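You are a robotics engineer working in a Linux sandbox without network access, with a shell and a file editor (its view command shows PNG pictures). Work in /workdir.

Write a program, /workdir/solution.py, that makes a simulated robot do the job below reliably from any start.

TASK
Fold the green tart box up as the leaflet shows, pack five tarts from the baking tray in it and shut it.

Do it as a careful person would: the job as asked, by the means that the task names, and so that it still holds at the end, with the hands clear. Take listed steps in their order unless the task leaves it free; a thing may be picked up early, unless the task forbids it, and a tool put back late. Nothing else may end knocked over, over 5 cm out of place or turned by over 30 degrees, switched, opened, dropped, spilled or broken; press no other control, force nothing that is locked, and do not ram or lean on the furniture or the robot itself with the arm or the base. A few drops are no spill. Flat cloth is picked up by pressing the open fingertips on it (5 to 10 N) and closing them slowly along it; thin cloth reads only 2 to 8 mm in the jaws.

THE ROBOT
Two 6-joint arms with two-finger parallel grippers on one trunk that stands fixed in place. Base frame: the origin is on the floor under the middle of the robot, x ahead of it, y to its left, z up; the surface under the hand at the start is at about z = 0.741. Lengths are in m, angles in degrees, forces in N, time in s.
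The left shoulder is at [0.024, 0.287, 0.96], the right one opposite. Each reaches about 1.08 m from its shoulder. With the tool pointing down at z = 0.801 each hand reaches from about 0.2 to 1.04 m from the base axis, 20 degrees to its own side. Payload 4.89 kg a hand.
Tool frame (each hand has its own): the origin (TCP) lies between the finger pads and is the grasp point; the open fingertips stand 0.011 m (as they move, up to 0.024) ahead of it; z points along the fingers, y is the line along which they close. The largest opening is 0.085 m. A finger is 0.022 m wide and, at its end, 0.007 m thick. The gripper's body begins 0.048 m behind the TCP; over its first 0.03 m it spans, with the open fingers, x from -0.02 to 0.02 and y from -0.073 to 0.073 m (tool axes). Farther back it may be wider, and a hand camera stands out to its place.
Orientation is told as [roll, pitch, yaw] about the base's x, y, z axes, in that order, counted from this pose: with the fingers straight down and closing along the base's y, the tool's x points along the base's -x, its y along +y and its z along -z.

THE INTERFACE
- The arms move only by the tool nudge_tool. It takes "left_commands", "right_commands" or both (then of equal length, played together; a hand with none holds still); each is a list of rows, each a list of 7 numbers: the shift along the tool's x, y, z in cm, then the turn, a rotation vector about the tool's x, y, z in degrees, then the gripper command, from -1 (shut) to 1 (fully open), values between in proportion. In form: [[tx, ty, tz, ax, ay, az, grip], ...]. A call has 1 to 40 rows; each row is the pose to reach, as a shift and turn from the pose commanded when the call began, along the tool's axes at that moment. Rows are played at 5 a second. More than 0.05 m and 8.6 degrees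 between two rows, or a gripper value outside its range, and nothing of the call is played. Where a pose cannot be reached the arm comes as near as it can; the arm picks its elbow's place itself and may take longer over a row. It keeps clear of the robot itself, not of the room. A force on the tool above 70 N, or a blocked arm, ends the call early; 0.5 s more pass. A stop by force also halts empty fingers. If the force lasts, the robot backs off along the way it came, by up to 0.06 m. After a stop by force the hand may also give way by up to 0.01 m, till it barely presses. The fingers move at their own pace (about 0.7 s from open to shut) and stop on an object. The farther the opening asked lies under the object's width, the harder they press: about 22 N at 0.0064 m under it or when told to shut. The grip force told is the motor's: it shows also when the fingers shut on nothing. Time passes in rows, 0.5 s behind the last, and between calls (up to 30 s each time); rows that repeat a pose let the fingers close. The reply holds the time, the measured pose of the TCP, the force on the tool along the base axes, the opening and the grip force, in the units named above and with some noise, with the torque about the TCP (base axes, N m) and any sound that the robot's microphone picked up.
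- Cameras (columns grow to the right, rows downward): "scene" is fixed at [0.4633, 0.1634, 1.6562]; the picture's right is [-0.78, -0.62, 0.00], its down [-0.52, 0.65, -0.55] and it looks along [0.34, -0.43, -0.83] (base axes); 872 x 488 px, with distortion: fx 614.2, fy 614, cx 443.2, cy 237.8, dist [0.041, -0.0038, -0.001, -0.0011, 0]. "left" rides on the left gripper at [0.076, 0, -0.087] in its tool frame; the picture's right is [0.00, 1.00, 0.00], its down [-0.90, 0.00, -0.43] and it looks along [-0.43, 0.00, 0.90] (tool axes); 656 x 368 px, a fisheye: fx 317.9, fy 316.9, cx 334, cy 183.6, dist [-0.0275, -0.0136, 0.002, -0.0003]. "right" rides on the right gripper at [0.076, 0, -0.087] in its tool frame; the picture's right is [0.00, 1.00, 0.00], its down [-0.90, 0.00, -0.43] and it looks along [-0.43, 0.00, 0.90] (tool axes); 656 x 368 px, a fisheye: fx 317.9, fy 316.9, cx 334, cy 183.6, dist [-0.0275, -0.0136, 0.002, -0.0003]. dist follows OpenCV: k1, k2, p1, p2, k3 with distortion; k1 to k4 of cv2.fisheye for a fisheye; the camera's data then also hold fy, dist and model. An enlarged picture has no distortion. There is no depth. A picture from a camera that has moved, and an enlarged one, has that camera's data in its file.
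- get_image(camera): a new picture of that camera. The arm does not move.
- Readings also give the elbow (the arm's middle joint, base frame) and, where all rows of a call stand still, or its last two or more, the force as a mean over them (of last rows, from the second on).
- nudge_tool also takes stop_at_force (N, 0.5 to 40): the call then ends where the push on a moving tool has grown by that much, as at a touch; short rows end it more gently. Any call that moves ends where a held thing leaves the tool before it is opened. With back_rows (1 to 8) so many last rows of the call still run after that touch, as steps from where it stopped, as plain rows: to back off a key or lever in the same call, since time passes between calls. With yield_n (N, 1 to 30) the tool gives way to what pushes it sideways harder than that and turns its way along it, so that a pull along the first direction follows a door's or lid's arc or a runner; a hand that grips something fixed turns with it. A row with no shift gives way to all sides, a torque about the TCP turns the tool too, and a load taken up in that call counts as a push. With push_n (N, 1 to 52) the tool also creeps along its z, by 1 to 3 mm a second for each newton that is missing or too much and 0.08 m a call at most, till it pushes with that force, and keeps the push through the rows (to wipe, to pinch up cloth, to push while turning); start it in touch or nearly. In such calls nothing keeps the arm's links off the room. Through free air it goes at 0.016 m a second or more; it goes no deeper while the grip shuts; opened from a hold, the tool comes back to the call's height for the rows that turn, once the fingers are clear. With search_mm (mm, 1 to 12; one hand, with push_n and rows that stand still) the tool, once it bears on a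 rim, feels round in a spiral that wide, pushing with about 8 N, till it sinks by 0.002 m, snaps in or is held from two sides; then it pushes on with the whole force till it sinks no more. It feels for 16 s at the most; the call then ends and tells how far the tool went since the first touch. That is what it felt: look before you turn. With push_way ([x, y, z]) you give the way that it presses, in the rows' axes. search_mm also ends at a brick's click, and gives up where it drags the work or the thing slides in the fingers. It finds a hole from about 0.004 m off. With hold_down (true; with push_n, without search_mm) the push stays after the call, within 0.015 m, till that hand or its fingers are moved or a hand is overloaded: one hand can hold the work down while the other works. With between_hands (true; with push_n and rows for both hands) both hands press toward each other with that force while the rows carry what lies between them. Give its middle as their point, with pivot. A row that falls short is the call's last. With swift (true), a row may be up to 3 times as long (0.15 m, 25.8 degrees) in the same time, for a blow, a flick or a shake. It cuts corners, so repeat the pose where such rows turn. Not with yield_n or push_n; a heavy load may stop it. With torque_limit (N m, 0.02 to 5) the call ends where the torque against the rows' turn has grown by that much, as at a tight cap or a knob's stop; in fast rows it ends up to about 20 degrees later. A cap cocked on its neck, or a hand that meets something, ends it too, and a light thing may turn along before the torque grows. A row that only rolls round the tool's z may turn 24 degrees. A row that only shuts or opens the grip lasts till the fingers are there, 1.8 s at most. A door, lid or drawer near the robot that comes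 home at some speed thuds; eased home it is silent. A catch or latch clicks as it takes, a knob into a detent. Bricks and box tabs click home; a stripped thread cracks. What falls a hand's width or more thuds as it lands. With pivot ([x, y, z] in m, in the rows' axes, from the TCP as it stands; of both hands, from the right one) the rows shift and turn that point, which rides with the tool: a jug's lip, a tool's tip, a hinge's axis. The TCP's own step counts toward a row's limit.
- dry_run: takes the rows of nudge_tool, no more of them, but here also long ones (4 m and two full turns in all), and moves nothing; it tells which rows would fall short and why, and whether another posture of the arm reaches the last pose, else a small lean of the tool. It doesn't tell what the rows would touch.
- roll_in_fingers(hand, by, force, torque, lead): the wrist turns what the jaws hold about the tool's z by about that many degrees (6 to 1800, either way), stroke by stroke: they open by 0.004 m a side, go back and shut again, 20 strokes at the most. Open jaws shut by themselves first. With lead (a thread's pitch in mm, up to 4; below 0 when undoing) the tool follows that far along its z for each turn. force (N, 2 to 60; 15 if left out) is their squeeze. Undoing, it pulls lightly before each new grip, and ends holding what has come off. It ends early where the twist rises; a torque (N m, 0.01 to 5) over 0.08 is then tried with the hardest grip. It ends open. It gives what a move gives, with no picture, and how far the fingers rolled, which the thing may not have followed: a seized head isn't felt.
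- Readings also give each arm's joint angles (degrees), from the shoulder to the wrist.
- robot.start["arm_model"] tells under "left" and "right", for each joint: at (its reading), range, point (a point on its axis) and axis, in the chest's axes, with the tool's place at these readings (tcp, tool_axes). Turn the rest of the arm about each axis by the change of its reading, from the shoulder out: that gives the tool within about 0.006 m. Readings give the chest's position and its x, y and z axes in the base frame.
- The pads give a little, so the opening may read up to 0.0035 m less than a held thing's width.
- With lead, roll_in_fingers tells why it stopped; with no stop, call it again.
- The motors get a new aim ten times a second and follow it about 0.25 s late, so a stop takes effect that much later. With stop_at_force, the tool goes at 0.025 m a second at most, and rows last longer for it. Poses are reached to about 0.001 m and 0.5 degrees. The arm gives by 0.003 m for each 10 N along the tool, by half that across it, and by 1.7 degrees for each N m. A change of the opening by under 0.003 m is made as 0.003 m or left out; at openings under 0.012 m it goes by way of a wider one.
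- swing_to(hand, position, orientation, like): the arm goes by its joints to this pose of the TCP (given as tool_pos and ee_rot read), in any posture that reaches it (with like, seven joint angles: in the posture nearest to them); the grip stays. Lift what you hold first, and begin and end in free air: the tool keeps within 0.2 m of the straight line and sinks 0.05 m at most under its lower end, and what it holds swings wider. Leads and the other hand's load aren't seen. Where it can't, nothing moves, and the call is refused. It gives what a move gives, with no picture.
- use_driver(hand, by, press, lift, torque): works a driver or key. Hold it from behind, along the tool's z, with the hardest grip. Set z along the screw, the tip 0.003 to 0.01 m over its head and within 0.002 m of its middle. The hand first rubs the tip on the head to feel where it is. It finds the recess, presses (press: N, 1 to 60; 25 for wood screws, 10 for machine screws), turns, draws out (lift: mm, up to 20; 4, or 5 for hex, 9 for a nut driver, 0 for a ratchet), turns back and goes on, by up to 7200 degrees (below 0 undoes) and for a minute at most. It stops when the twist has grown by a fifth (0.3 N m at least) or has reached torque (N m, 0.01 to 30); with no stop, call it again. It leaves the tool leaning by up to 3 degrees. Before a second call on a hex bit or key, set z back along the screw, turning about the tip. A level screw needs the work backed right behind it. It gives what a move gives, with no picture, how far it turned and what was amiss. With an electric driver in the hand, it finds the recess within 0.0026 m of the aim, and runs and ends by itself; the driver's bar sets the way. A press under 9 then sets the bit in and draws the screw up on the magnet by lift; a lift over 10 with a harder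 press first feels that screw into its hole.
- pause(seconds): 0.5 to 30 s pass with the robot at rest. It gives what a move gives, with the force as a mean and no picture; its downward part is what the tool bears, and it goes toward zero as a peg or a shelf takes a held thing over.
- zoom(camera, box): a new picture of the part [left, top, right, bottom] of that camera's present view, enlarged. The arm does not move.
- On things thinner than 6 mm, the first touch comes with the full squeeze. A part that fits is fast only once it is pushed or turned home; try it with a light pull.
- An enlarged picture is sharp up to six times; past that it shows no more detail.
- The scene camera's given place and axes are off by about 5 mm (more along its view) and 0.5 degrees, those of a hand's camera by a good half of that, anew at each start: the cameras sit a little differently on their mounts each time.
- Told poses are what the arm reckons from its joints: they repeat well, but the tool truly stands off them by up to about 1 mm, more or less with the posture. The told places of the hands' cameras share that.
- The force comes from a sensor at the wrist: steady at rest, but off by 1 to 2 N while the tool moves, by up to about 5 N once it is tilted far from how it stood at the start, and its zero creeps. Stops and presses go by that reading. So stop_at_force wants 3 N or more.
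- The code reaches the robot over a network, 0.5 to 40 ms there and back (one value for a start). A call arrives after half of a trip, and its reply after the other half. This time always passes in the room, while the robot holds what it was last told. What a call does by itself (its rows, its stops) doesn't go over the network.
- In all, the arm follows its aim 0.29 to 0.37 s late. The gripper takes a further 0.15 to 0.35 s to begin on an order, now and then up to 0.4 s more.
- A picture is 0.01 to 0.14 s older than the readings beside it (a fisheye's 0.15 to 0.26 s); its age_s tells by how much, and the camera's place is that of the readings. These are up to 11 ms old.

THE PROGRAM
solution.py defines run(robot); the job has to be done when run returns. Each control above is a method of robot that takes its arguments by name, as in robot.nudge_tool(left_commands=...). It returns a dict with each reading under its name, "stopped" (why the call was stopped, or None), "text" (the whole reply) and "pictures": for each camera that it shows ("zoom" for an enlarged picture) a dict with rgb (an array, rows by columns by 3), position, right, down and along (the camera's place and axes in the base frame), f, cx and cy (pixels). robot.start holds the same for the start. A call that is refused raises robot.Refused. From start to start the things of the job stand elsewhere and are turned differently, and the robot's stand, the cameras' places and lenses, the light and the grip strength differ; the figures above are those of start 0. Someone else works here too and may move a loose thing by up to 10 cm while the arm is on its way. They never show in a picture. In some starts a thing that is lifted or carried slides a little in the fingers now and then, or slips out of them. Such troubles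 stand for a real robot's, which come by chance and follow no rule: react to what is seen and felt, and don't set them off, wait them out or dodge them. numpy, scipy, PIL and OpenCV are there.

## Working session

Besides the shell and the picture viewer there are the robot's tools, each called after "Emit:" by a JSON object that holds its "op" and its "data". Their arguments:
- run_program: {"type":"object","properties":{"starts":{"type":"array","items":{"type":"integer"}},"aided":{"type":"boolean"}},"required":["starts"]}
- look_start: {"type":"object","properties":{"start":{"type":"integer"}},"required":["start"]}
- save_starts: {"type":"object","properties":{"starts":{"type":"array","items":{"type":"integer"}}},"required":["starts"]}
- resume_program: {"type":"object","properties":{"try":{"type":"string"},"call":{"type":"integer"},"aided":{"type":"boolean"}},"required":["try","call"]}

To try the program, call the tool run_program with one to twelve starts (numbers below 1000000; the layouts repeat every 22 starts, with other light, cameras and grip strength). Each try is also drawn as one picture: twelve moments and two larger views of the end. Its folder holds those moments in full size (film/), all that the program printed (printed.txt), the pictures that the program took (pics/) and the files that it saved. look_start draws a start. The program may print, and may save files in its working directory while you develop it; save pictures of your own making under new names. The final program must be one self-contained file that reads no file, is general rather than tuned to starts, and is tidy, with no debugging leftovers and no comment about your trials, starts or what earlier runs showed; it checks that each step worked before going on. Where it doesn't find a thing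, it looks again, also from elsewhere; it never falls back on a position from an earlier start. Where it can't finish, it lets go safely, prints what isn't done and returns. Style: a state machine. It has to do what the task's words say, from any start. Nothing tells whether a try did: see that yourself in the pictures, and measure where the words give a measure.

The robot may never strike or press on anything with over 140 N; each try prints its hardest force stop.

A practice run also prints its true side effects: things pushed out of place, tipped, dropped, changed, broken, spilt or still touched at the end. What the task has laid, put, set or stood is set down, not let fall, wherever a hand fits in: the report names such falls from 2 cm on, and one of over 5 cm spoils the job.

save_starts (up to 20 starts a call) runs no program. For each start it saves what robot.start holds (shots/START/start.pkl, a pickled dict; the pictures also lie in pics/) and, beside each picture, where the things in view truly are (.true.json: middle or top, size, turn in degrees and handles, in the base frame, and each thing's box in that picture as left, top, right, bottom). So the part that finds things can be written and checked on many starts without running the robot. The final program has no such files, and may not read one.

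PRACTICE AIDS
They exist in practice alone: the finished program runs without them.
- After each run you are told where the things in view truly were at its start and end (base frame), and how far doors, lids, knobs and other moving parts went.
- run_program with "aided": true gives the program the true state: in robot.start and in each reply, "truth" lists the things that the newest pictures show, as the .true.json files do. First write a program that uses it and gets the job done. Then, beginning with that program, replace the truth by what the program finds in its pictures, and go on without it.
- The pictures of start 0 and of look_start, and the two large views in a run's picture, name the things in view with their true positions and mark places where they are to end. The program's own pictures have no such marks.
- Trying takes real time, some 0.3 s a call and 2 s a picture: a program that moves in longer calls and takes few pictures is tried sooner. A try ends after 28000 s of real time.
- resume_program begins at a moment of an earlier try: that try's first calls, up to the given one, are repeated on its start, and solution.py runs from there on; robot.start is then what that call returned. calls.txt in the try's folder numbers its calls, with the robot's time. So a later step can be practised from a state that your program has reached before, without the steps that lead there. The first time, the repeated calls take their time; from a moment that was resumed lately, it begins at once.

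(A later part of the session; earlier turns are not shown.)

Emit:
{"op": "run_program", "data": {"starts": [20,21,23,25,26,28,31,32,34,35]}}

```text
start 20: the program ran to its end; ended at 976 s after 443 calls; force stops 0; side effects: none; picture: runs/080_start20/film.png
truly, at the start (base frame, m): green tart box middle [0.742, -0.204, 0.749], turned -168.0 degrees; tart middle [0.921, 0.079, 0.762], turned 87.0 degrees; green tart box inside top [0.743, -0.206, 0.75], turned -168.0 degrees; tart middle [0.771, 0.087, 0.762], turned -73.0 degrees; tart middle [0.85, 0.155, 0.762], turned -123.0 degrees; tart middle [0.925, 0.151, 0.762], turned 137.0 degrees; tart middle [0.846, 0.083, 0.762], turned -173.0 degrees; green tart box right side middle [0.632, -0.227, 0.749], turned to 0.0 degrees (shut 90.0, open 0.0); green tart box right back ear middle [0.656, -0.341, 0.749], turned to 0.0 degrees (shut 90.0, open 0.0); green tart box back wall middle [0.766, -0.319, 0.749], turned to -0.0 degrees (shut 90.0, open 0.0); green tart box right front ear middle [0.609, -0.112, 0.749], turned to -0.0 degrees (shut 90.0, open 0.0); green tart box front wall middle [0.719, -0.089, 0.749], turned to -0.0 degrees (shut 90.0, open 0.0); green tart box wall top middle [0.713, -0.061, 0.749], turned to -0.0 degrees (shut 90.0, open 0.0); green tart box left side middle [0.852, -0.182, 0.749], turned to 0.0 degrees (shut 90.0, open 0.0); green tart box right lid wing middle [0.689, -0.453, 0.749], turned to 0.0 degrees (shut 90.0, open 0.0); green tart box left back ear middle [0.875, -0.296, 0.749], turned to 0.0 degrees (shut 90.0, open 0.0)
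truly, at the end (base frame, m): green tart box inside top [0.669, -0.158, 0.75], turned 178.0 degrees; green tart box wall top middle [0.673, -0.068, 0.8], turned to 84.3 degrees (shut 90.0, open 0.0); green tart box back wall middle [0.666, -0.248, 0.775], turned to 88.8 degrees (shut 90.0, open 0.0); green tart box front wall middle [0.673, -0.065, 0.775], turned to 89.5 degrees (shut 90.0, open 0.0); green tart box inner wall middle [0.673, -0.072, 0.775], turned to 94.8 degrees (shut 90.0, open 0.0); green tart box lid middle [0.669, -0.162, 0.798], turned to 92.4 degrees (shut 90.0, open 0.0); green tart box lid flap middle [0.673, -0.076, 0.775], turned to 87.6 degrees (shut 90.0, open 0.0); green tart box left side middle [0.756, -0.16, 0.775], turned to 89.4 degrees (shut 90.0, open 0.0); baking tray middle [0.848, 0.119, 0.752], turned 87.0 degrees; green tart box right lid wing middle [0.59, -0.156, 0.778], turned to 96.0 degrees (shut 90.0, open 0.0); green tart box right side middle [0.583, -0.153, 0.775], turned to 89.4 degrees (shut 90.0, open 0.0); leaflet middle [1.093, -0.369, 0.88], turned -87.0 degrees
truly, parts that move: green tart box right side turns from 90 (shut) to 0 (open) degrees: 0 at the start, 0 to 154.6 on the way, 89.4 at the end; green tart box right back ear turns from 90 (shut) to 0 (open) degrees: 0 at the start, -58.1 to 150.4 on the way, 89.5 at the end; green tart box back wall turns from 90 (shut) to 0 (open) degrees: -0 at the start, -1.9 to 90.5 on the way, 88.8 at the end; green tart box right front ear turns from 90 (shut) to 0 (open) degrees: -0 at the start, -58.2 to 149.8 on the way, 89.6 at the end; green tart box front wall turns from 90 (shut) to 0 (open) degrees: -0 at the start, -1.7 to 90.5 on the way, 89.5 at the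 end; green tart box wall top turns from 90 (shut) to 0 (open) degrees: -0 at the start, -0.6 to 97.9 on the way, 84.3 at the end; green tart box left side turns from 90 (shut) to 0 (open) degrees: 0 at the start, 0 to 151.5 on the way, 89.4 at the end; green tart box right lid wing turns from 90 (shut) to 0 (open) degrees: 0 at the start, 0 to 164.4 on the way, 96 at the end
raise_front_wall: the front wall stands at 0 degrees
Done: the box is folded, holds five tarts and is shut.

start 21: the program ran to its end; ended at 876 s after 374 calls; force stops 0; side effects: none; picture: runs/080_start21/film.png
truly, at the start (base frame, m): green tart box middle [0.728, 0.034, 0.747], turned -164.0 degrees; tart middle [0.928, 0.294, 0.76], turned 74.0 degrees; green tart box inside top [0.729, 0.032, 0.748], turned -164.0 degrees; tart middle [0.764, 0.324, 0.76], turned -76.0 degrees; tart middle [0.806, 0.382, 0.76], turned -126.0 degrees; tart middle [0.824, 0.28, 0.76], turned 24.0 degrees; tart middle [0.867, 0.338, 0.76], turned -26.0 degrees; green tart box right side middle [0.62, 0.003, 0.747], turned to 0.0 degrees (shut 90.0, open 0.0); green tart box right back ear middle [0.652, -0.109, 0.747], turned to 0.0 degrees (shut 90.0, open 0.0); green tart box back wall middle [0.76, -0.079, 0.747], turned to -0.0 degrees (shut 90.0, open 0.0); green tart box right front ear middle [0.589, 0.116, 0.747], turned to -0.0 degrees (shut 90.0, open 0.0); green tart box front wall middle [0.697, 0.147, 0.747], turned to -0.0 degrees (shut 90.0, open 0.0); green tart box right lid wing middle [0.694, -0.218, 0.747], turned to 0.0 degrees (shut 90.0, open 0.0); green tart box wall top middle [0.689, 0.174, 0.747], turned to -0.0 degrees (shut 90.0, open 0.0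); green tart box lid middle [0.791, -0.187, 0.747], turned to 0.0 degrees (shut 90.0, open 0.0); green tart box left side middle [0.836, 0.064, 0.747], turned to 0.0 degrees (shut 90.0, open 0.0)
truly, at the end (base frame, m): green tart box inside top [0.676, -0.155, 0.748], turned -176.0 degrees; green tart box wall top middle [0.669, -0.065, 0.798], turned to 84.4 degrees (shut 90.0, open 0.0); green tart box back wall middle [0.683, -0.246, 0.773], turned to 87.6 degrees (shut 90.0, open 0.0); green tart box front wall middle [0.669, -0.062, 0.773], turned to 89.5 degrees (shut 90.0, open 0.0); green tart box inner wall middle [0.67, -0.069, 0.774], turned to 94.8 degrees (shut 90.0, open 0.0); green tart box lid middle [0.677, -0.161, 0.797], turned to 93.0 degrees (shut 90.0, open 0.0); green tart box lid flap middle [0.67, -0.074, 0.775], turned to 86.7 degrees (shut 90.0, open 0.0); green tart box right back ear middle [0.625, -0.246, 0.773], turned to 89.4 degrees (shut 90.0, open 0.0); green tart box left side middle [0.763, -0.147, 0.773], turned to 89.4 degrees (shut 90.0, open 0.0); green tart box right lid wing middle [0.597, -0.164, 0.777], turned to 95.2 degrees (shut 90.0, open 0.0); green tart box right side middle [0.59, -0.16, 0.773], turned to 89.4 degrees (shut 90.0, open 0.0); baking tray middle [0.846, 0.309, 0.75], turned -126.0 degrees; leaflet middle [1.068, -0.11, 0.878], turned -85.0 degrees
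truly, parts that move: green tart box right side turns from 90 (shut) to 0 (open) degrees: 0 at the start, 0 to 153.8 on the way, 89.4 at the end; green tart box right back ear turns from 90 (shut) to 0 (open) degrees: 0 at the start, -55.3 to 152.3 on the way, 89.4 at the end; green tart box back wall turns from 90 (shut) to 0 (open) degrees: -0 at the start, -0.1 to 90.5 on the way, 87.6 at the end; green tart box right front ear turns from 90 (shut) to 0 (open) degrees: -0 at the start, -55.3 to 150.5 on the way, 89.6 at the end; green tart box front wall turns from 90 (shut) to 0 (open) degrees: -0 at the start, -0 to 90.5 on the way, 89.5 at the end; green tart box right lid wing turns from 90 (shut) to 0 (open) degrees: 0 at the start, 0 to 162.9 on the way, 95.2 at the end; green tart box wall top turns from 90 (shut) to 0 (open) degrees: -0 at the start, -0.6 to 98 on the way, 84.4 at the end; green tart box lid turns from 90 (shut) to 0 (open) degrees: 0 at the start, -1.5 to 93 on the way, 93 at the end
Done: the box is folded, holds five tarts and is shut.

start 23: the program ran to its end; ended at 872 s after 381 calls; force stops 0; side effects: none; picture: runs/080_start23/film.png
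truly, at the start (base frame, m): green tart box middle [0.714, -0.224, 0.732], turned 167.0 degrees; tart middle [0.749, 0.111, 0.745], turned -68.0 degrees; green tart box inside top [0.714, -0.226, 0.733], turned 167.0 degrees; tart middle [0.818, 0.139, 0.745], turned 32.0 degrees; tart middle [0.888, 0.167, 0.745], turned 132.0 degrees; tart middle [0.845, 0.072, 0.745], turned 82.0 degrees; tart middle [0.775, 0.044, 0.745], turned -18.0 degrees; green tart box back wall middle [0.687, -0.339, 0.732], turned to -0.0 degrees (shut 90.0, open 0.0); green tart box left back ear middle [0.796, -0.364, 0.732], turned to 0.0 degrees (shut 90.0, open 0.0); green tart box left side middle [0.823, -0.251, 0.732], turned to 0.0 degrees (shut 90.0, open 0.0); green tart box right back ear middle [0.578, -0.312, 0.732], turned to 0.0 degrees (shut 90.0, open 0.0); green tart box lid middle [0.661, -0.447, 0.732], turned to 0.0 degrees (shut 90.0, open 0.0); green tart box right side middle [0.605, -0.198, 0.732], turned to 0.0 degrees (shut 90.0, open 0.0); green tart box left lid wing middle [0.759, -0.474, 0.732], turned to 0.0 degrees (shut 90.0, open 0.0); green tart box right lid wing middle [0.561, -0.427, 0.732], turned to 0.0 degrees (shut 90.0, open 0.0); green tart box front wall middle [0.742, -0.11, 0.732], turned to -0.0 degrees (shut 90.0, open 0.0)
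truly, at the end (base frame, m): green tart box inside top [0.681, -0.151, 0.733], turned 176.0 degrees; green tart box wall top middle [0.687, -0.061, 0.783], turned to 85.7 degrees (shut 90.0, open 0.0); green tart box back wall middle [0.674, -0.241, 0.757], turned to 88.7 degrees (shut 90.0, open 0.0); green tart box front wall middle [0.687, -0.058, 0.757], turned to 89.5 degrees (shut 90.0, open 0.0); green tart box inner wall middle [0.687, -0.065, 0.758], turned to 93.5 degrees (shut 90.0, open 0.0); green tart box lid flap middle [0.686, -0.069, 0.758], turned to 87.5 degrees (shut 90.0, open 0.0); green tart box right back ear middle [0.616, -0.234, 0.757], turned to 89.5 degrees (shut 90.0, open 0.0); green tart box lid middle [0.68, -0.156, 0.781], turned to 92.5 degrees (shut 90.0, open 0.0); baking tray middle [0.832, 0.105, 0.735], turned -68.0 degrees; green tart box left side middle [0.767, -0.156, 0.757], turned to 89.4 degrees (shut 90.0, open 0.0); green tart box right lid wing middle [0.6, -0.147, 0.761], turned to 93.4 degrees (shut 90.0, open 0.0); green tart box right side middle [0.594, -0.143, 0.757], turned to 89.4 degrees (shut 90.0, open 0.0); leaflet middle [1.074, -0.216, 0.863], turned -100.0 degrees
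truly, parts that move: green tart box back wall turns from 90 (shut) to 0 (open) degrees: -0 at the start, -0.1 to 90.5 on the way, 88.7 at the end; green tart box left back ear turns from 90 (shut) to 0 (open) degrees: 0 at the start, -51.4 to 149.2 on the way, 89.5 at the end; green tart box left side turns from 90 (shut) to 0 (open) degrees: 0 at the start, 0 to 152.8 on the way, 89.4 at the end; green tart box right back ear turns from 90 (shut) to 0 (open) degrees: 0 at the start, -64 to 151.5 on the way, 89.5 at the end; green tart box lid turns from 90 (shut) to 0 (open) degrees: 0 at the start, -1.4 to 92.5 on the way, 92.5 at the end; green tart box right side turns from 90 (shut) to 0 (open) degrees: 0 at the start, 0 to 156.5 on the way, 89.4 at the end; green tart box left lid wing turns from 90 (shut) to 0 (open) degrees: 0 at the start, 0 to 162.3 on the way, 94.8 at the end; green tart box right lid wing turns from 90 (shut) to 0 (open) degrees: 0 at the start, 0 to 160.1 on the way, 93.4 at the end
Done: the box is folded, holds five tarts and is shut.

start 25: the program ran to its end; ended at 865 s after 375 calls; force stops 0; side effects: none; picture: runs/080_start25/film.png
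truly, at the start (base frame, m): green tart box middle [0.748, -0.212, 0.74], turned -170.0 degrees; tart middle [0.884, 0.201, 0.754], turned -111.0 degrees; green tart box inside top [0.749, -0.214, 0.742], turned -170.0 degrees; tart middle [0.896, 0.13, 0.754], turned -161.0 degrees; tart middle [0.958, 0.213, 0.754], turned 149.0 degrees; tart middle [0.97, 0.142, 0.754], turned 99.0 degrees; tart middle [0.822, 0.118, 0.754], turned -61.0 degrees; green tart box right side middle [0.638, -0.232, 0.74], turned to 0.0 degrees (shut 90.0, open 0.0); green tart box right front ear middle [0.617, -0.116, 0.74], turned to -0.0 degrees (shut 90.0, open 0.0); green tart box right back ear middle [0.659, -0.347, 0.74], turned to 0.0 degrees (shut 90.0, open 0.0); green tart box front wall middle [0.727, -0.097, 0.74], turned to -0.0 degrees (shut 90.0, open 0.0); green tart box wall top middle [0.722, -0.068, 0.74], turned to -0.0 degrees (shut 90.0, open 0.0); green tart box back wall middle [0.769, -0.327, 0.74], turned to -0.0 degrees (shut 90.0, open 0.0); green tart box inner wall middle [0.717, -0.04, 0.74], turned to 0.0 degrees (shut 90.0, open 0.0); green tart box right lid wing middle [0.689, -0.459, 0.74], turned to 0.0 degrees (shut 90.0, open 0.0); baking tray middle [0.89, 0.166, 0.744], turned 99.0 degrees
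truly, at the end (base frame, m): green tart box inside top [0.693, -0.168, 0.742], turned -177.0 degrees; green tart box wall top middle [0.688, -0.078, 0.791], turned to 85.9 degrees (shut 90.0, open 0.0); green tart box back wall middle [0.698, -0.258, 0.766], turned to 89.9 degrees (shut 90.0, open 0.0); green tart box front wall middle [0.688, -0.075, 0.766], turned to 89.4 degrees (shut 90.0, open 0.0); green tart box lid middle [0.693, -0.171, 0.789], turned to 91.3 degrees (shut 90.0, open 0.0); green tart box inner wall middle [0.688, -0.082, 0.767], turned to 93.3 degrees (shut 90.0, open 0.0); green tart box lid flap middle [0.688, -0.085, 0.767], turned to 88.9 degrees (shut 90.0, open 0.0); green tart box left side middle [0.78, -0.161, 0.766], turned to 89.3 degrees (shut 90.0, open 0.0); green tart box right lid wing middle [0.613, -0.173, 0.769], turned to 95.5 degrees (shut 90.0, open 0.0); green tart box right side middle [0.606, -0.171, 0.766], turned to 89.3 degrees (shut 90.0, open 0.0); baking tray middle [0.89, 0.166, 0.744], turned 99.0 degrees; leaflet middle [1.09, -0.212, 0.871], turned -80.0 degrees
truly, parts that move: green tart box right side turns from 90 (shut) to 0 (open) degrees: 0 at the start, 0 to 154.7 on the way, 89.3 at the end; green tart box right front ear turns from 90 (shut) to 0 (open) degrees: -0 at the start, -58.3 to 149.8 on the way, 89.6 at the end; green tart box right back ear turns from 90 (shut) to 0 (open) degrees: 0 at the start, -58.2 to 151 on the way, 89.6 at the end; green tart box front wall turns from 90 (shut) to 0 (open) degrees: -0 at the start, -0 to 90.5 on the way, 89.4 at the end; green tart box wall top turns from 90 (shut) to 0 (open) degrees: -0 at the start, -0.1 to 98 on the way, 85.9 at the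 end; green tart box back wall turns from 90 (shut) to 0 (open) degrees: -0 at the start, -0.1 to 90.5 on the way, 89.9 at the end; green tart box inner wall turns from 90 (shut) to 0 (open) degrees: 0 at the start, 0 to 108.4 on the way, 93.3 at the end; green tart box right lid wing turns from 90 (shut) to 0 (open) degrees: 0 at the start, 0 to 163.6 on the way, 95.5 at the end
Done: the box is folded, holds five tarts and is shut.

start 26: the program ran to its end; ended at 858 s after 379 calls; force stops 0; side effects: none; picture: runs/080_start26/film.png
truly, at the start (base frame, m): green tart box middle [0.766, -0.144, 0.749], turned -173.0 degrees; tart middle [0.746, 0.22, 0.762], turned 62.0 degrees; green tart box inside top [0.766, -0.145, 0.75], turned -173.0 degrees; tart middle [0.792, 0.28, 0.762], turned 162.0 degrees; tart middle [0.803, 0.176, 0.762], turned 112.0 degrees; tart middle [0.757, 0.117, 0.762], turned 12.0 degrees; tart middle [0.7, 0.161, 0.762], turned -38.0 degrees; green tart box right back ear middle [0.668, -0.272, 0.749], turned to 0.0 degrees (shut 90.0, open 0.0); green tart box back wall middle [0.78, -0.26, 0.749], turned to -0.0 degrees (shut 90.0, open 0.0); green tart box right lid wing middle [0.692, -0.386, 0.749], turned to 0.0 degrees (shut 90.0, open 0.0); green tart box right side middle [0.655, -0.156, 0.749], turned to 0.0 degrees (shut 90.0, open 0.0); green tart box lid middle [0.792, -0.371, 0.749], turned to 0.0 degrees (shut 90.0, open 0.0); green tart box left back ear middle [0.891, -0.247, 0.749], turned to 0.0 degrees (shut 90.0, open 0.0); green tart box left lid wing middle [0.894, -0.363, 0.749], turned to 0.0 degrees (shut 90.0, open 0.0); baking tray middle [0.775, 0.198, 0.752], turned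 -38.0 degrees; green tart box lid flap middle [0.805, -0.478, 0.749], turned to 0.0 degrees (shut 90.0, open 0.0)
truly, at the end (base frame, m): green tart box inside top [0.698, -0.16, 0.75], turned -172.0 degrees; green tart box wall top middle [0.685, -0.071, 0.8], turned to 85.6 degrees (shut 90.0, open 0.0); green tart box back wall middle [0.711, -0.249, 0.774], turned to 89.7 degrees (shut 90.0, open 0.0); green tart box front wall middle [0.685, -0.068, 0.774], turned to 89.5 degrees (shut 90.0, open 0.0); green tart box inner wall middle [0.686, -0.075, 0.775], turned to 93.6 degrees (shut 90.0, open 0.0); green tart box lid middle [0.698, -0.164, 0.797], turned to 92.1 degrees (shut 90.0, open 0.0); green tart box lid flap middle [0.686, -0.078, 0.773], turned to 88.1 degrees (shut 90.0, open 0.0); green tart box left side middle [0.784, -0.146, 0.774], turned to 89.4 degrees (shut 90.0, open 0.0); baking tray middle [0.775, 0.198, 0.752], turned -38.0 degrees; green tart box right lid wing middle [0.618, -0.172, 0.777], turned to 93.3 degrees (shut 90.0, open 0.0); green tart box right side middle [0.612, -0.171, 0.774], turned to 89.4 degrees (shut 90.0, open 0.0); leaflet middle [1.061, -0.312, 0.88], turned -85.0 degrees
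truly, parts that move: green tart box right back ear turns from 90 (shut) to 0 (open) degrees: 0 at the start, -55.9 to 151.2 on the way, 89.6 at the end; green tart box back wall turns from 90 (shut) to 0 (open) degrees: -0 at the start, -0.1 to 90.5 on the way, 89.7 at the end; green tart box right lid wing turns from 90 (shut) to 0 (open) degrees: 0 at the start, 0 to 159.9 on the way, 93.3 at the end; green tart box right side turns from 90 (shut) to 0 (open) degrees: 0 at the start, 0 to 154 on the way, 89.4 at the end; green tart box lid turns from 90 (shut) to 0 (open) degrees: 0 at the start, -1.5 to 92.1 on the way, 92.1 at the end; green tart box left back ear turns from 90 (shut) to 0 (open) degrees: 0 at the start, -46.5 to 149.9 on the way, 89.6 at the end; green tart box left lid wing turns from 90 (shut) to 0 (open) degrees: 0 at the start, 0 to 165.8 on the way, 97 at the end; green tart box lid flap turns from 90 (shut) to 0 (open) degrees: 0 at the start, -1.1 to 118.5 on the way, 88.1 at the end
Done: the box is folded, holds five tarts and is shut.

start 28: the program ran to its end; ended at 878 s after 401 calls; force stops 0; side effects: none; picture: runs/080_start28/film.png
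truly, at the start (base frame, m): green tart box middle [0.759, -0.252, 0.744], turned 153.0 degrees; tart middle [0.754, 0.205, 0.758], turned 41.0 degrees; green tart box inside top [0.758, -0.253, 0.746], turned 153.0 degrees; tart middle [0.689, 0.166, 0.758], turned -59.0 degrees; tart middle [0.79, 0.143, 0.758], turned 91.0 degrees; tart middle [0.818, 0.243, 0.758], turned 141.0 degrees; tart middle [0.726, 0.104, 0.758], turned -9.0 degrees; green tart box right side middle [0.66, -0.2, 0.744], turned to 0.0 degrees (shut 90.0, open 0.0); green tart box right back ear middle [0.606, -0.304, 0.744], turned to 0.0 degrees (shut 90.0, open 0.0); green tart box right front ear middle [0.714, -0.096, 0.744], turned to -0.0 degrees (shut 90.0, open 0.0); green tart box right lid wing middle [0.561, -0.411, 0.744], turned to 0.0 degrees (shut 90.0, open 0.0); green tart box back wall middle [0.705, -0.356, 0.744], turned to -0.0 degrees (shut 90.0, open 0.0); baking tray middle [0.772, 0.174, 0.748], turned -59.0 degrees; green tart box lid middle [0.654, -0.455, 0.744], turned to -0.0 degrees (shut 90.0, open 0.0); green tart box front wall middle [0.813, -0.148, 0.744], turned to -0.0 degrees (shut 90.0, open 0.0); green tart box wall top middle [0.827, -0.122, 0.744], turned to -0.0 degrees (shut 90.0, open 0.0)
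truly, at the end (base frame, m): green tart box inside top [0.682, -0.157, 0.746], turned -174.0 degrees; green tart box wall top middle [0.672, -0.067, 0.795], turned to 84.9 degrees (shut 90.0, open 0.0); green tart box back wall middle [0.691, -0.247, 0.77], turned to 88.6 degrees (shut 90.0, open 0.0); green tart box front wall middle [0.672, -0.064, 0.77], turned to 89.5 degrees (shut 90.0, open 0.0); green tart box inner wall middle [0.672, -0.071, 0.771], turned to 94.2 degrees (shut 90.0, open 0.0); green tart box lid middle [0.682, -0.161, 0.794], turned to 92.5 degrees (shut 90.0, open 0.0); green tart box lid flap middle [0.673, -0.075, 0.771], turned to 87.5 degrees (shut 90.0, open 0.0); green tart box left side middle [0.768, -0.146, 0.77], turned to 89.4 degrees (shut 90.0, open 0.0); baking tray middle [0.772, 0.173, 0.748], turned -59.0 degrees; green tart box right lid wing middle [0.602, -0.167, 0.774], turned to 95.4 degrees (shut 90.0, open 0.0); green tart box right side middle [0.595, -0.164, 0.77], turned to 89.4 degrees (shut 90.0, open 0.0); leaflet middle [1.097, -0.233, 0.875], turned -89.0 degrees
truly, parts that move: green tart box right side turns from 90 (shut) to 0 (open) degrees: 0 at the start, 0 to 153.9 on the way, 89.4 at the end; green tart box right back ear turns from 90 (shut) to 0 (open) degrees: 0 at the start, -55.5 to 151 on the way, 89.5 at the end; green tart box right front ear turns from 90 (shut) to 0 (open) degrees: -0 at the start, -55.5 to 151 on the way, 89.6 at the end; green tart box right lid wing turns from 90 (shut) to 0 (open) degrees: 0 at the start, 0 to 163.4 on the way, 95.4 at the end; green tart box back wall turns from 90 (shut) to 0 (open) degrees: -0 at the start, -0.2 to 90.5 on the way, 88.6 at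 the end; green tart box lid turns from 90 (shut) to 0 (open) degrees: -0 at the start, -1.5 to 92.6 on the way, 92.5 at the end; green tart box front wall turns from 90 (shut) to 0 (open) degrees: -0 at the start, -0 to 90.5 on the way, 89.5 at the end; green tart box wall top turns from 90 (shut) to 0 (open) degrees: -0 at the start, -0.3 to 98 on the way, 84.9 at the end
Done: the box is folded, holds five tarts and is shut.

start 31: the program ran to its end; ended at 836 s after 369 calls; force stops 0; side effects: none; picture: runs/080_start31/film.png
truly, at the start (base frame, m): green tart box middle [0.749, -0.299, 0.748], turned 169.0 degrees; tart middle [0.734, 0.128, 0.761], turned -26.0 degrees; green tart box inside top [0.748, -0.3, 0.749], turned 169.0 degrees; tart middle [0.8, 0.208, 0.761], turned -176.0 degrees; tart middle [0.811, 0.059, 0.761], turned 24.0 degrees; tart middle [0.728, 0.203, 0.761], turned -126.0 degrees; tart middle [0.805, 0.133, 0.761], turned -76.0 degrees; green tart box right back ear middle [0.617, -0.393, 0.748], turned to 0.0 degrees (shut 90.0, open 0.0); green tart box right side middle [0.638, -0.278, 0.748], turned to 0.0 degrees (shut 90.0, open 0.0); green tart box back wall middle [0.727, -0.414, 0.748], turned to -0.0 degrees (shut 90.0, open 0.0); baking tray middle [0.769, 0.131, 0.751], turned -176.0 degrees; green tart box right lid wing middle [0.605, -0.508, 0.748], turned to 0.0 degrees (shut 90.0, open 0.0); green tart box lid middle [0.706, -0.524, 0.748], turned to 0.0 degrees (shut 90.0, open 0.0); green tart box left back ear middle [0.837, -0.434, 0.748], turned to 0.0 degrees (shut 90.0, open 0.0); green tart box right front ear middle [0.661, -0.162, 0.748], turned to -0.0 degrees (shut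 90.0, open 0.0); green tart box left side middle [0.859, -0.32, 0.748], turned to 0.0 degrees (shut 90.0, open 0.0)
truly, at the end (base frame, m): green tart box inside top [0.684, -0.165, 0.749], turned 175.0 degrees; green tart box wall top middle [0.691, -0.075, 0.799], turned to 85.6 degrees (shut 90.0, open 0.0); green tart box back wall middle [0.676, -0.255, 0.773], turned to 89.1 degrees (shut 90.0, open 0.0); green tart box front wall middle [0.691, -0.071, 0.773], turned to 89.5 degrees (shut 90.0, open 0.0); green tart box inner wall middle [0.691, -0.078, 0.774], turned to 93.6 degrees (shut 90.0, open 0.0); green tart box lid middle [0.683, -0.169, 0.797], turned to 92.2 degrees (shut 90.0, open 0.0); green tart box lid flap middle [0.691, -0.082, 0.774], turned to 87.8 degrees (shut 90.0, open 0.0); baking tray middle [0.769, 0.131, 0.751], turned -176.0 degrees; green tart box left side middle [0.77, -0.17, 0.773], turned to 89.4 degrees (shut 90.0, open 0.0); green tart box right lid wing middle [0.604, -0.159, 0.777], turned to 97.2 degrees (shut 90.0, open 0.0); green tart box right side middle [0.597, -0.156, 0.773], turned to 89.4 degrees (shut 90.0, open 0.0); leaflet middle [1.083, -0.24, 0.879], turned -81.0 degrees
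truly, parts that move: green tart box right back ear turns from 90 (shut) to 0 (open) degrees: 0 at the start, -56.3 to 151.4 on the way, 89.5 at the end; green tart box right side turns from 90 (shut) to 0 (open) degrees: 0 at the start, 0 to 154.1 on the way, 89.4 at the end; green tart box back wall turns from 90 (shut) to 0 (open) degrees: -0 at the start, -0.3 to 90.5 on the way, 89.1 at the end; green tart box right lid wing turns from 90 (shut) to 0 (open) degrees: 0 at the start, 0 to 166.2 on the way, 97.2 at the end; green tart box lid turns from 90 (shut) to 0 (open) degrees: 0 at the start, -1.4 to 92.3 on the way, 92.2 at the end; green tart box left back ear turns from 90 (shut) to 0 (open) degrees: 0 at the start, -42.9 to 149.5 on the way, 89.5 at the end; green tart box right front ear turns from 90 (shut) to 0 (open) degrees: -0 at the start, -56.4 to 149.7 on the way, 89.6 at the end; green tart box left side turns from 90 (shut) to 0 (open) degrees: 0 at the start, 0 to 150.5 on the way, 89.4 at the end
Done: the box is folded, holds five tarts and is shut.

start 32: the program ran to its end; ended at 870 s after 381 calls; force stops 0; side effects: none; picture: runs/080_start32/film.png
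truly, at the start (base frame, m): green tart box middle [0.824, -0.223, 0.733], turned 166.0 degrees; tart middle [0.844, 0.121, 0.747], turned 133.0 degrees; green tart box inside top [0.824, -0.225, 0.735], turned 166.0 degrees; tart middle [0.687, 0.067, 0.747], turned -77.0 degrees; tart middle [0.77, 0.13, 0.747], turned -127.0 degrees; tart middle [0.762, 0.058, 0.747], turned -177.0 degrees; tart middle [0.836, 0.05, 0.747], turned 83.0 degrees; green tart box right back ear middle [0.687, -0.309, 0.733], turned to 0.0 degrees (shut 90.0, open 0.0); green tart box right side middle [0.715, -0.195, 0.733], turned to 0.0 degrees (shut 90.0, open 0.0); green tart box right lid wing middle [0.668, -0.423, 0.733], turned to 0.0 degrees (shut 90.0, open 0.0); green tart box back wall middle [0.795, -0.337, 0.733], turned to -0.0 degrees (shut 90.0, open 0.0); green tart box right front ear middle [0.745, -0.082, 0.733], turned to -0.0 degrees (shut 90.0, open 0.0); green tart box lid middle [0.767, -0.445, 0.733], turned to 0.0 degrees (shut 90.0, open 0.0); baking tray middle [0.766, 0.094, 0.737], turned 83.0 degrees; green tart box front wall middle [0.853, -0.11, 0.733], turned to -0.0 degrees (shut 90.0, open 0.0); green tart box lid flap middle [0.741, -0.549, 0.733], turned to 0.0 degrees (shut 90.0, open 0.0)
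truly, at the end (base frame, m): green tart box middle [0.676, -0.15, 0.733], turned -178.0 degrees; green tart box inside top [0.676, -0.152, 0.735], turned -178.0 degrees; green tart box wall top middle [0.673, -0.062, 0.785], turned to 85.2 degrees (shut 90.0, open 0.0); green tart box back wall middle [0.679, -0.242, 0.759], turned to 89.2 degrees (shut 90.0, open 0.0); green tart box front wall middle [0.673, -0.058, 0.759], turned to 89.5 degrees (shut 90.0, open 0.0); green tart box inner wall middle [0.673, -0.066, 0.76], turned to 93.9 degrees (shut 90.0, open 0.0); green tart box lid flap middle [0.673, -0.069, 0.758], turned to 87.6 degrees (shut 90.0, open 0.0); green tart box lid middle [0.676, -0.156, 0.782], turned to 92.4 degrees (shut 90.0, open 0.0); baking tray middle [0.766, 0.094, 0.737], turned 83.0 degrees; green tart box left side middle [0.763, -0.147, 0.759], turned to 89.4 degrees (shut 90.0, open 0.0); green tart box right lid wing middle [0.597, -0.156, 0.762], turned to 96.9 degrees (shut 90.0, open 0.0); green tart box right side middle [0.589, -0.153, 0.759], turned to 89.4 degrees (shut 90.0, open 0.0)
truly, parts that move: green tart box right back ear turns from 90 (shut) to 0 (open) degrees: 0 at the start, -62.2 to 152 on the way, 89.5 at the end; green tart box right side turns from 90 (shut) to 0 (open) degrees: 0 at the start, 0 to 155.9 on the way, 89.4 at the end; green tart box right lid wing turns from 90 (shut) to 0 (open) degrees: 0 at the start, 0 to 165.8 on the way, 96.9 at the end; green tart box back wall turns from 90 (shut) to 0 (open) degrees: -0 at the start, -0.3 to 90.5 on the way, 89.2 at the end; green tart box right front ear turns from 90 (shut) to 0 (open) degrees: -0 at the start, -62.2 to 150.9 on the way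, 89.6 at the end; green tart box lid turns from 90 (shut) to 0 (open) degrees: 0 at the start, -1.5 to 92.5 on the way, 92.4 at the end; green tart box front wall turns from 90 (shut) to 0 (open) degrees: -0 at the start, -0 to 90.6 on the way, 89.5 at the end; green tart box lid flap turns from 90 (shut) to 0 (open) degrees: 0 at the start, -0.7 to 118.9 on the way, 87.6 at the end
raise_sides: something is in the way over the base
Done: the box is folded, holds five tarts and is shut.

start 34: the program ran to its end; ended at 817 s after 369 calls; force stops 0; side effects: none; picture: runs/080_start34/film.png
truly, at the start (base frame, m): green tart box middle [0.835, -0.159, 0.733], turned 166.0 degrees; tart middle [0.792, 0.118, 0.746], turned 179.0 degrees; green tart box inside top [0.835, -0.161, 0.734], turned 166.0 degrees; tart middle [0.866, 0.104, 0.746], turned 79.0 degrees; tart middle [0.718, 0.133, 0.746], turned -81.0 degrees; tart middle [0.88, 0.174, 0.746], turned 129.0 degrees; tart middle [0.806, 0.189, 0.746], turned -131.0 degrees; green tart box right back ear middle [0.699, -0.246, 0.733], turned to 0.0 degrees (shut 90.0, open 0.0); green tart box right lid wing middle [0.681, -0.361, 0.733], turned to 0.0 degrees (shut 90.0, open 0.0); green tart box right side middle [0.726, -0.133, 0.733], turned to 0.0 degrees (shut 90.0, open 0.0); green tart box back wall middle [0.807, -0.273, 0.733], turned to -0.0 degrees (shut 90.0, open 0.0); green tart box lid middle [0.781, -0.382, 0.733], turned to 0.0 degrees (shut 90.0, open 0.0); green tart box right front ear middle [0.754, -0.019, 0.733], turned to -0.0 degrees (shut 90.0, open 0.0); green tart box lid flap middle [0.756, -0.487, 0.733], turned to 0.0 degrees (shut 90.0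, open 0.0); baking tray middle [0.799, 0.154, 0.736], turned 79.0 degrees; green tart box front wall middle [0.863, -0.045, 0.733], turned to -0.0 degrees (shut 90.0, open 0.0)
truly, at the end (base frame, m): green tart box inside top [0.694, -0.17, 0.734], turned -179.0 degrees; green tart box wall top middle [0.692, -0.079, 0.784], turned to 84.5 degrees (shut 90.0, open 0.0); green tart box back wall middle [0.696, -0.26, 0.758], turned to 89.0 degrees (shut 90.0, open 0.0); green tart box front wall middle [0.692, -0.076, 0.758], turned to 89.5 degrees (shut 90.0, open 0.0); green tart box inner wall middle [0.692, -0.083, 0.759], turned to 94.6 degrees (shut 90.0, open 0.0); green tart box lid middle [0.694, -0.174, 0.781], turned to 92.5 degrees (shut 90.0, open 0.0); green tart box lid flap middle [0.692, -0.087, 0.758], turned to 87.5 degrees (shut 90.0, open 0.0); green tart box left lid wing middle [0.774, -0.169, 0.762], turned to 95.8 degrees (shut 90.0, open 0.0); green tart box left side middle [0.781, -0.166, 0.758], turned to 89.4 degrees (shut 90.0, open 0.0); baking tray middle [0.799, 0.154, 0.736], turned 79.0 degrees; green tart box right lid wing middle [0.614, -0.172, 0.762], turned to 95.8 degrees (shut 90.0, open 0.0); green tart box right side middle [0.607, -0.17, 0.758], turned to 89.4 degrees (shut 90.0, open 0.0); leaflet middle [1.11, -0.198, 0.864], turned -104.0 degrees
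truly, parts that move: green tart box right back ear turns from 90 (shut) to 0 (open) degrees: 0 at the start, -57.5 to 150.9 on the way, 89.5 at the end; green tart box right lid wing turns from 90 (shut) to 0 (open) degrees: 0 at the start, 0 to 163.9 on the way, 95.8 at the end; green tart box right side turns from 90 (shut) to 0 (open) degrees: 0 at the start, 0 to 154.5 on the way, 89.4 at the end; green tart box back wall turns from 90 (shut) to 0 (open) degrees: -0 at the start, -0.1 to 90.5 on the way, 89 at the end; green tart box lid turns from 90 (shut) to 0 (open) degrees: 0 at the start, -1.5 to 92.7 on the way, 92.5 at the end; green tart box right front ear turns from 90 (shut) to 0 (open) degrees: -0 at the start, -57.6 to 150.4 on the way, 89.6 at the end; green tart box lid flap turns from 90 (shut) to 0 (open) degrees: 0 at the start, -1.3 to 118.6 on the way, 87.5 at the end; green tart box front wall turns from 90 (shut) to 0 (open) degrees: -0 at the start, -0 to 90.6 on the way, 89.5 at the end
Done: the box is folded, holds five tarts and is shut.

start 35: the program ran to its end; ended at 883 s after 395 calls; force stops 0; side effects: none; picture: runs/080_start35/film.png
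truly, at the start (base frame, m): green tart box middle [0.805, -0.259, 0.732], turned 176.0 degrees; tart middle [0.901, 0.046, 0.746], turned 70.0 degrees; green tart box inside top [0.805, -0.261, 0.734], turned 176.0 degrees; tart middle [0.833, 0.021, 0.746], turned 20.0 degrees; tart middle [0.783, 0.163, 0.746], turned -140.0 degrees; tart middle [0.876, 0.116, 0.746], turned 170.0 degrees; tart middle [0.808, 0.092, 0.746], turned 120.0 degrees; baking tray middle [0.842, 0.104, 0.736], turned 20.0 degrees; green tart box right back ear middle [0.685, -0.367, 0.732], turned to 0.0 degrees (shut 90.0, open 0.0); green tart box right side middle [0.694, -0.25, 0.732], turned to 0.0 degrees (shut 90.0, open 0.0); green tart box right lid wing middle [0.686, -0.483, 0.732], turned to 0.0 degrees (shut 90.0, open 0.0); green tart box right front ear middle [0.703, -0.133, 0.732], turned to -0.0 degrees (shut 90.0, open 0.0); green tart box inner wall middle [0.819, -0.085, 0.732], turned to 0.0 degrees (shut 90.0, open 0.0); green tart box back wall middle [0.796, -0.376, 0.732], turned to -0.0 degrees (shut 90.0, open 0.0); green tart box wall top middle [0.817, -0.113, 0.732], turned to -0.0 degrees (shut 90.0, open 0.0); green tart box lid middle [0.788, -0.487, 0.732], turned to 0.0 degrees (shut 90.0, open 0.0)
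truly, at the end (base frame, m): green tart box middle [0.695, -0.161, 0.732], turned -174.0 degrees; green tart box inside top [0.695, -0.162, 0.734], turned -174.0 degrees; green tart box wall top middle [0.686, -0.072, 0.784], turned to 85.3 degrees (shut 90.0, open 0.0); green tart box back wall middle [0.704, -0.252, 0.758], turned to 90.0 degrees (shut 90.0, open 0.0); green tart box front wall middle [0.686, -0.069, 0.758], turned to 89.5 degrees (shut 90.0, open 0.0); green tart box inner wall middle [0.686, -0.076, 0.759], turned to 93.8 degrees (shut 90.0, open 0.0); green tart box lid flap middle [0.687, -0.08, 0.758], turned to 88.9 degrees (shut 90.0, open 0.0); green tart box lid middle [0.695, -0.166, 0.781], turned to 91.3 degrees (shut 90.0, open 0.0); green tart box left side middle [0.781, -0.152, 0.758], turned to 89.3 degrees (shut 90.0, open 0.0); baking tray middle [0.844, 0.105, 0.736], turned 19.0 degrees; green tart box right lid wing middle [0.616, -0.171, 0.762], turned to 96.3 degrees (shut 90.0, open 0.0); green tart box right side middle [0.609, -0.169, 0.758], turned to 89.3 degrees (shut 90.0, open 0.0); leaflet middle [1.122, -0.333, 0.864], turned -86.0 degrees
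truly, parts that move: green tart box right back ear turns from 90 (shut) to 0 (open) degrees: 0 at the start, -58.3 to 151.5 on the way, 89.6 at the end; green tart box right side turns from 90 (shut) to 0 (open) degrees: 0 at the start, 0 to 154.7 on the way, 89.3 at the end; green tart box right lid wing turns from 90 (shut) to 0 (open) degrees: 0 at the start, 0 to 164.8 on the way, 96.3 at the end; green tart box right front ear turns from 90 (shut) to 0 (open) degrees: -0 at the start, -58.3 to 152.1 on the way, 89.6 at the end; green tart box inner wall turns from 90 (shut) to 0 (open) degrees: 0 at the start, 0 to 108.8 on the way, 93.8 at the end; green tart box back wall turns from 90 (shut) to 0 (open) degrees: -0 at the start, -0.1 to 90.5 on the way, 90 at the end; green tart box wall top turns from 90 (shut) to 0 (open) degrees: -0 at the start, -0.3 to 97.9 on the way, 85.3 at the end; green tart box lid turns from 90 (shut) to 0 (open) degrees: 0 at the start, -1.5 to 91.3 on the way, 91.3 at the end
raise_front_wall: the card slipped out of the fingers
Done: the box is folded, holds five tarts and is shut.
```

```bash
cd /workdir; ls runs/080_start20/pics | tail -8; ls runs/080_start20/film; cat dev/mont.py; python3 - <<'EOF'
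import glob,cv2,numpy as np
rows=[];A=[];B=[]
for s in (20,21,23,25,26,28,31,32,34,35):
    f=sorted(glob.glob(f'runs/080_start{s}/pics/*right.png'))
    a=cv2.imread(f[-3]); b=cv2.imread(f[-1])
    for im,L in ((a,A),(b,B)):
        c=cv2.resize(im[0:260,60:380],None,fx=1.2,fy=1.2,interpolation=cv2.INTER_CUBIC)
        cv2.putText(c,str(s),(5,25),0,0.8,(0,0,255),2); L.append(c)
g=lambda L:np.vstack([np.hstack(L[:5]),np.hstack(L[5:])])
cv2.imwrite('/tmp/a.png',g(A)); cv2.imwrite('/tmp/b.png',g(B))
cv2.imwrite('/tmp/c.png',a)
EOF
```

```text
478_left.json
478_left.png
479_right.json
479_right.png
494_left.json
494_left.png
495_right.json
495_right.png
00_0s.png
01_32s.png
02_69s.png
03_105s.png
04_150s.png
05_224s.png
06_319s.png
07_446s.png
08_617s.png
09_724s.png
10_853s.png
11_976s.png
import sys, numpy as np
from PIL import Image, ImageDraw
def mont(files, out, cols=2, w=None):
    ims=[Image.open(f).convert('RGB') for f in files]
    w=w or ims[0].width; h=int(ims[0].height*w/ims[0].width)
    rows=(len(ims)+cols-1)//cols
    M=Image.new('RGB',(cols*w,rows*h))
    for i,(im,f) in enumerate(zip(ims,files)):
        im=im.resize((w,h),Image.LANCZOS); ImageDraw.Draw(im).text((3,3),f.split('/')[-1],fill=(255,255,0))
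        M.paste(im,(i%cols*w,i//cols*h))
    M.save(out)
if __name__=='__main__':
    mont(sys.argv[3:],'/tmp/m.png',int(sys.argv[1]),int(sys.argv[2]))
```

View /tmp/c.png

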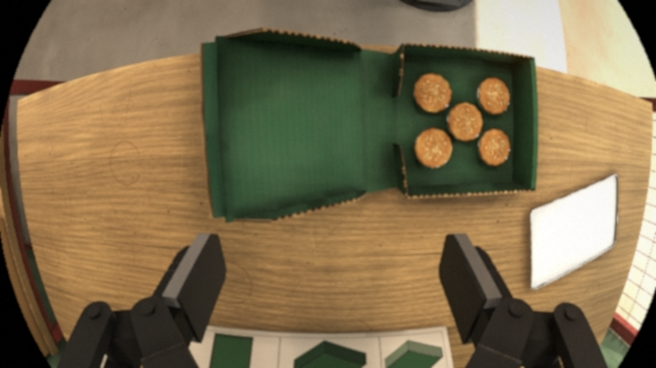

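```bash
cd /workdir && cat > dev/final.py <<'EOF'
import glob,cv2,sys,numpy as np
A=[];B=[]
for d in sorted(glob.glob(f'runs/{sys.argv[1]}_start*'),key=lambda s:int(s.split('start')[1])):
    f=sorted(glob.glob(d+'/pics/*right.png'))
    a=cv2.imread(f[-3]); b=cv2.imread(f[-1])
    for im,L in ((a,A),(b,B)):
        c=cv2.resize(im[10:250,350:600],None,fx=1.3,fy=1.3,interpolation=cv2.INTER_CUBIC)
        cv2.putText(c,d.split('start')[1],(5,25),0,0.8,(0,0,255),2); L.append(c)
n=(len(A)+1)//2
def g(L):
    L=L+[L[0]*0]*(2*n-len(L)); return np.vstack([np.hstack(L[:n]),np.hstack(L[n:])])
cv2.imwrite('/tmp/a.png',g(A)); cv2.imwrite('/tmp/b.png',g(B))
EOF
python3 dev/final.py 080
```

```text
(no output)
```

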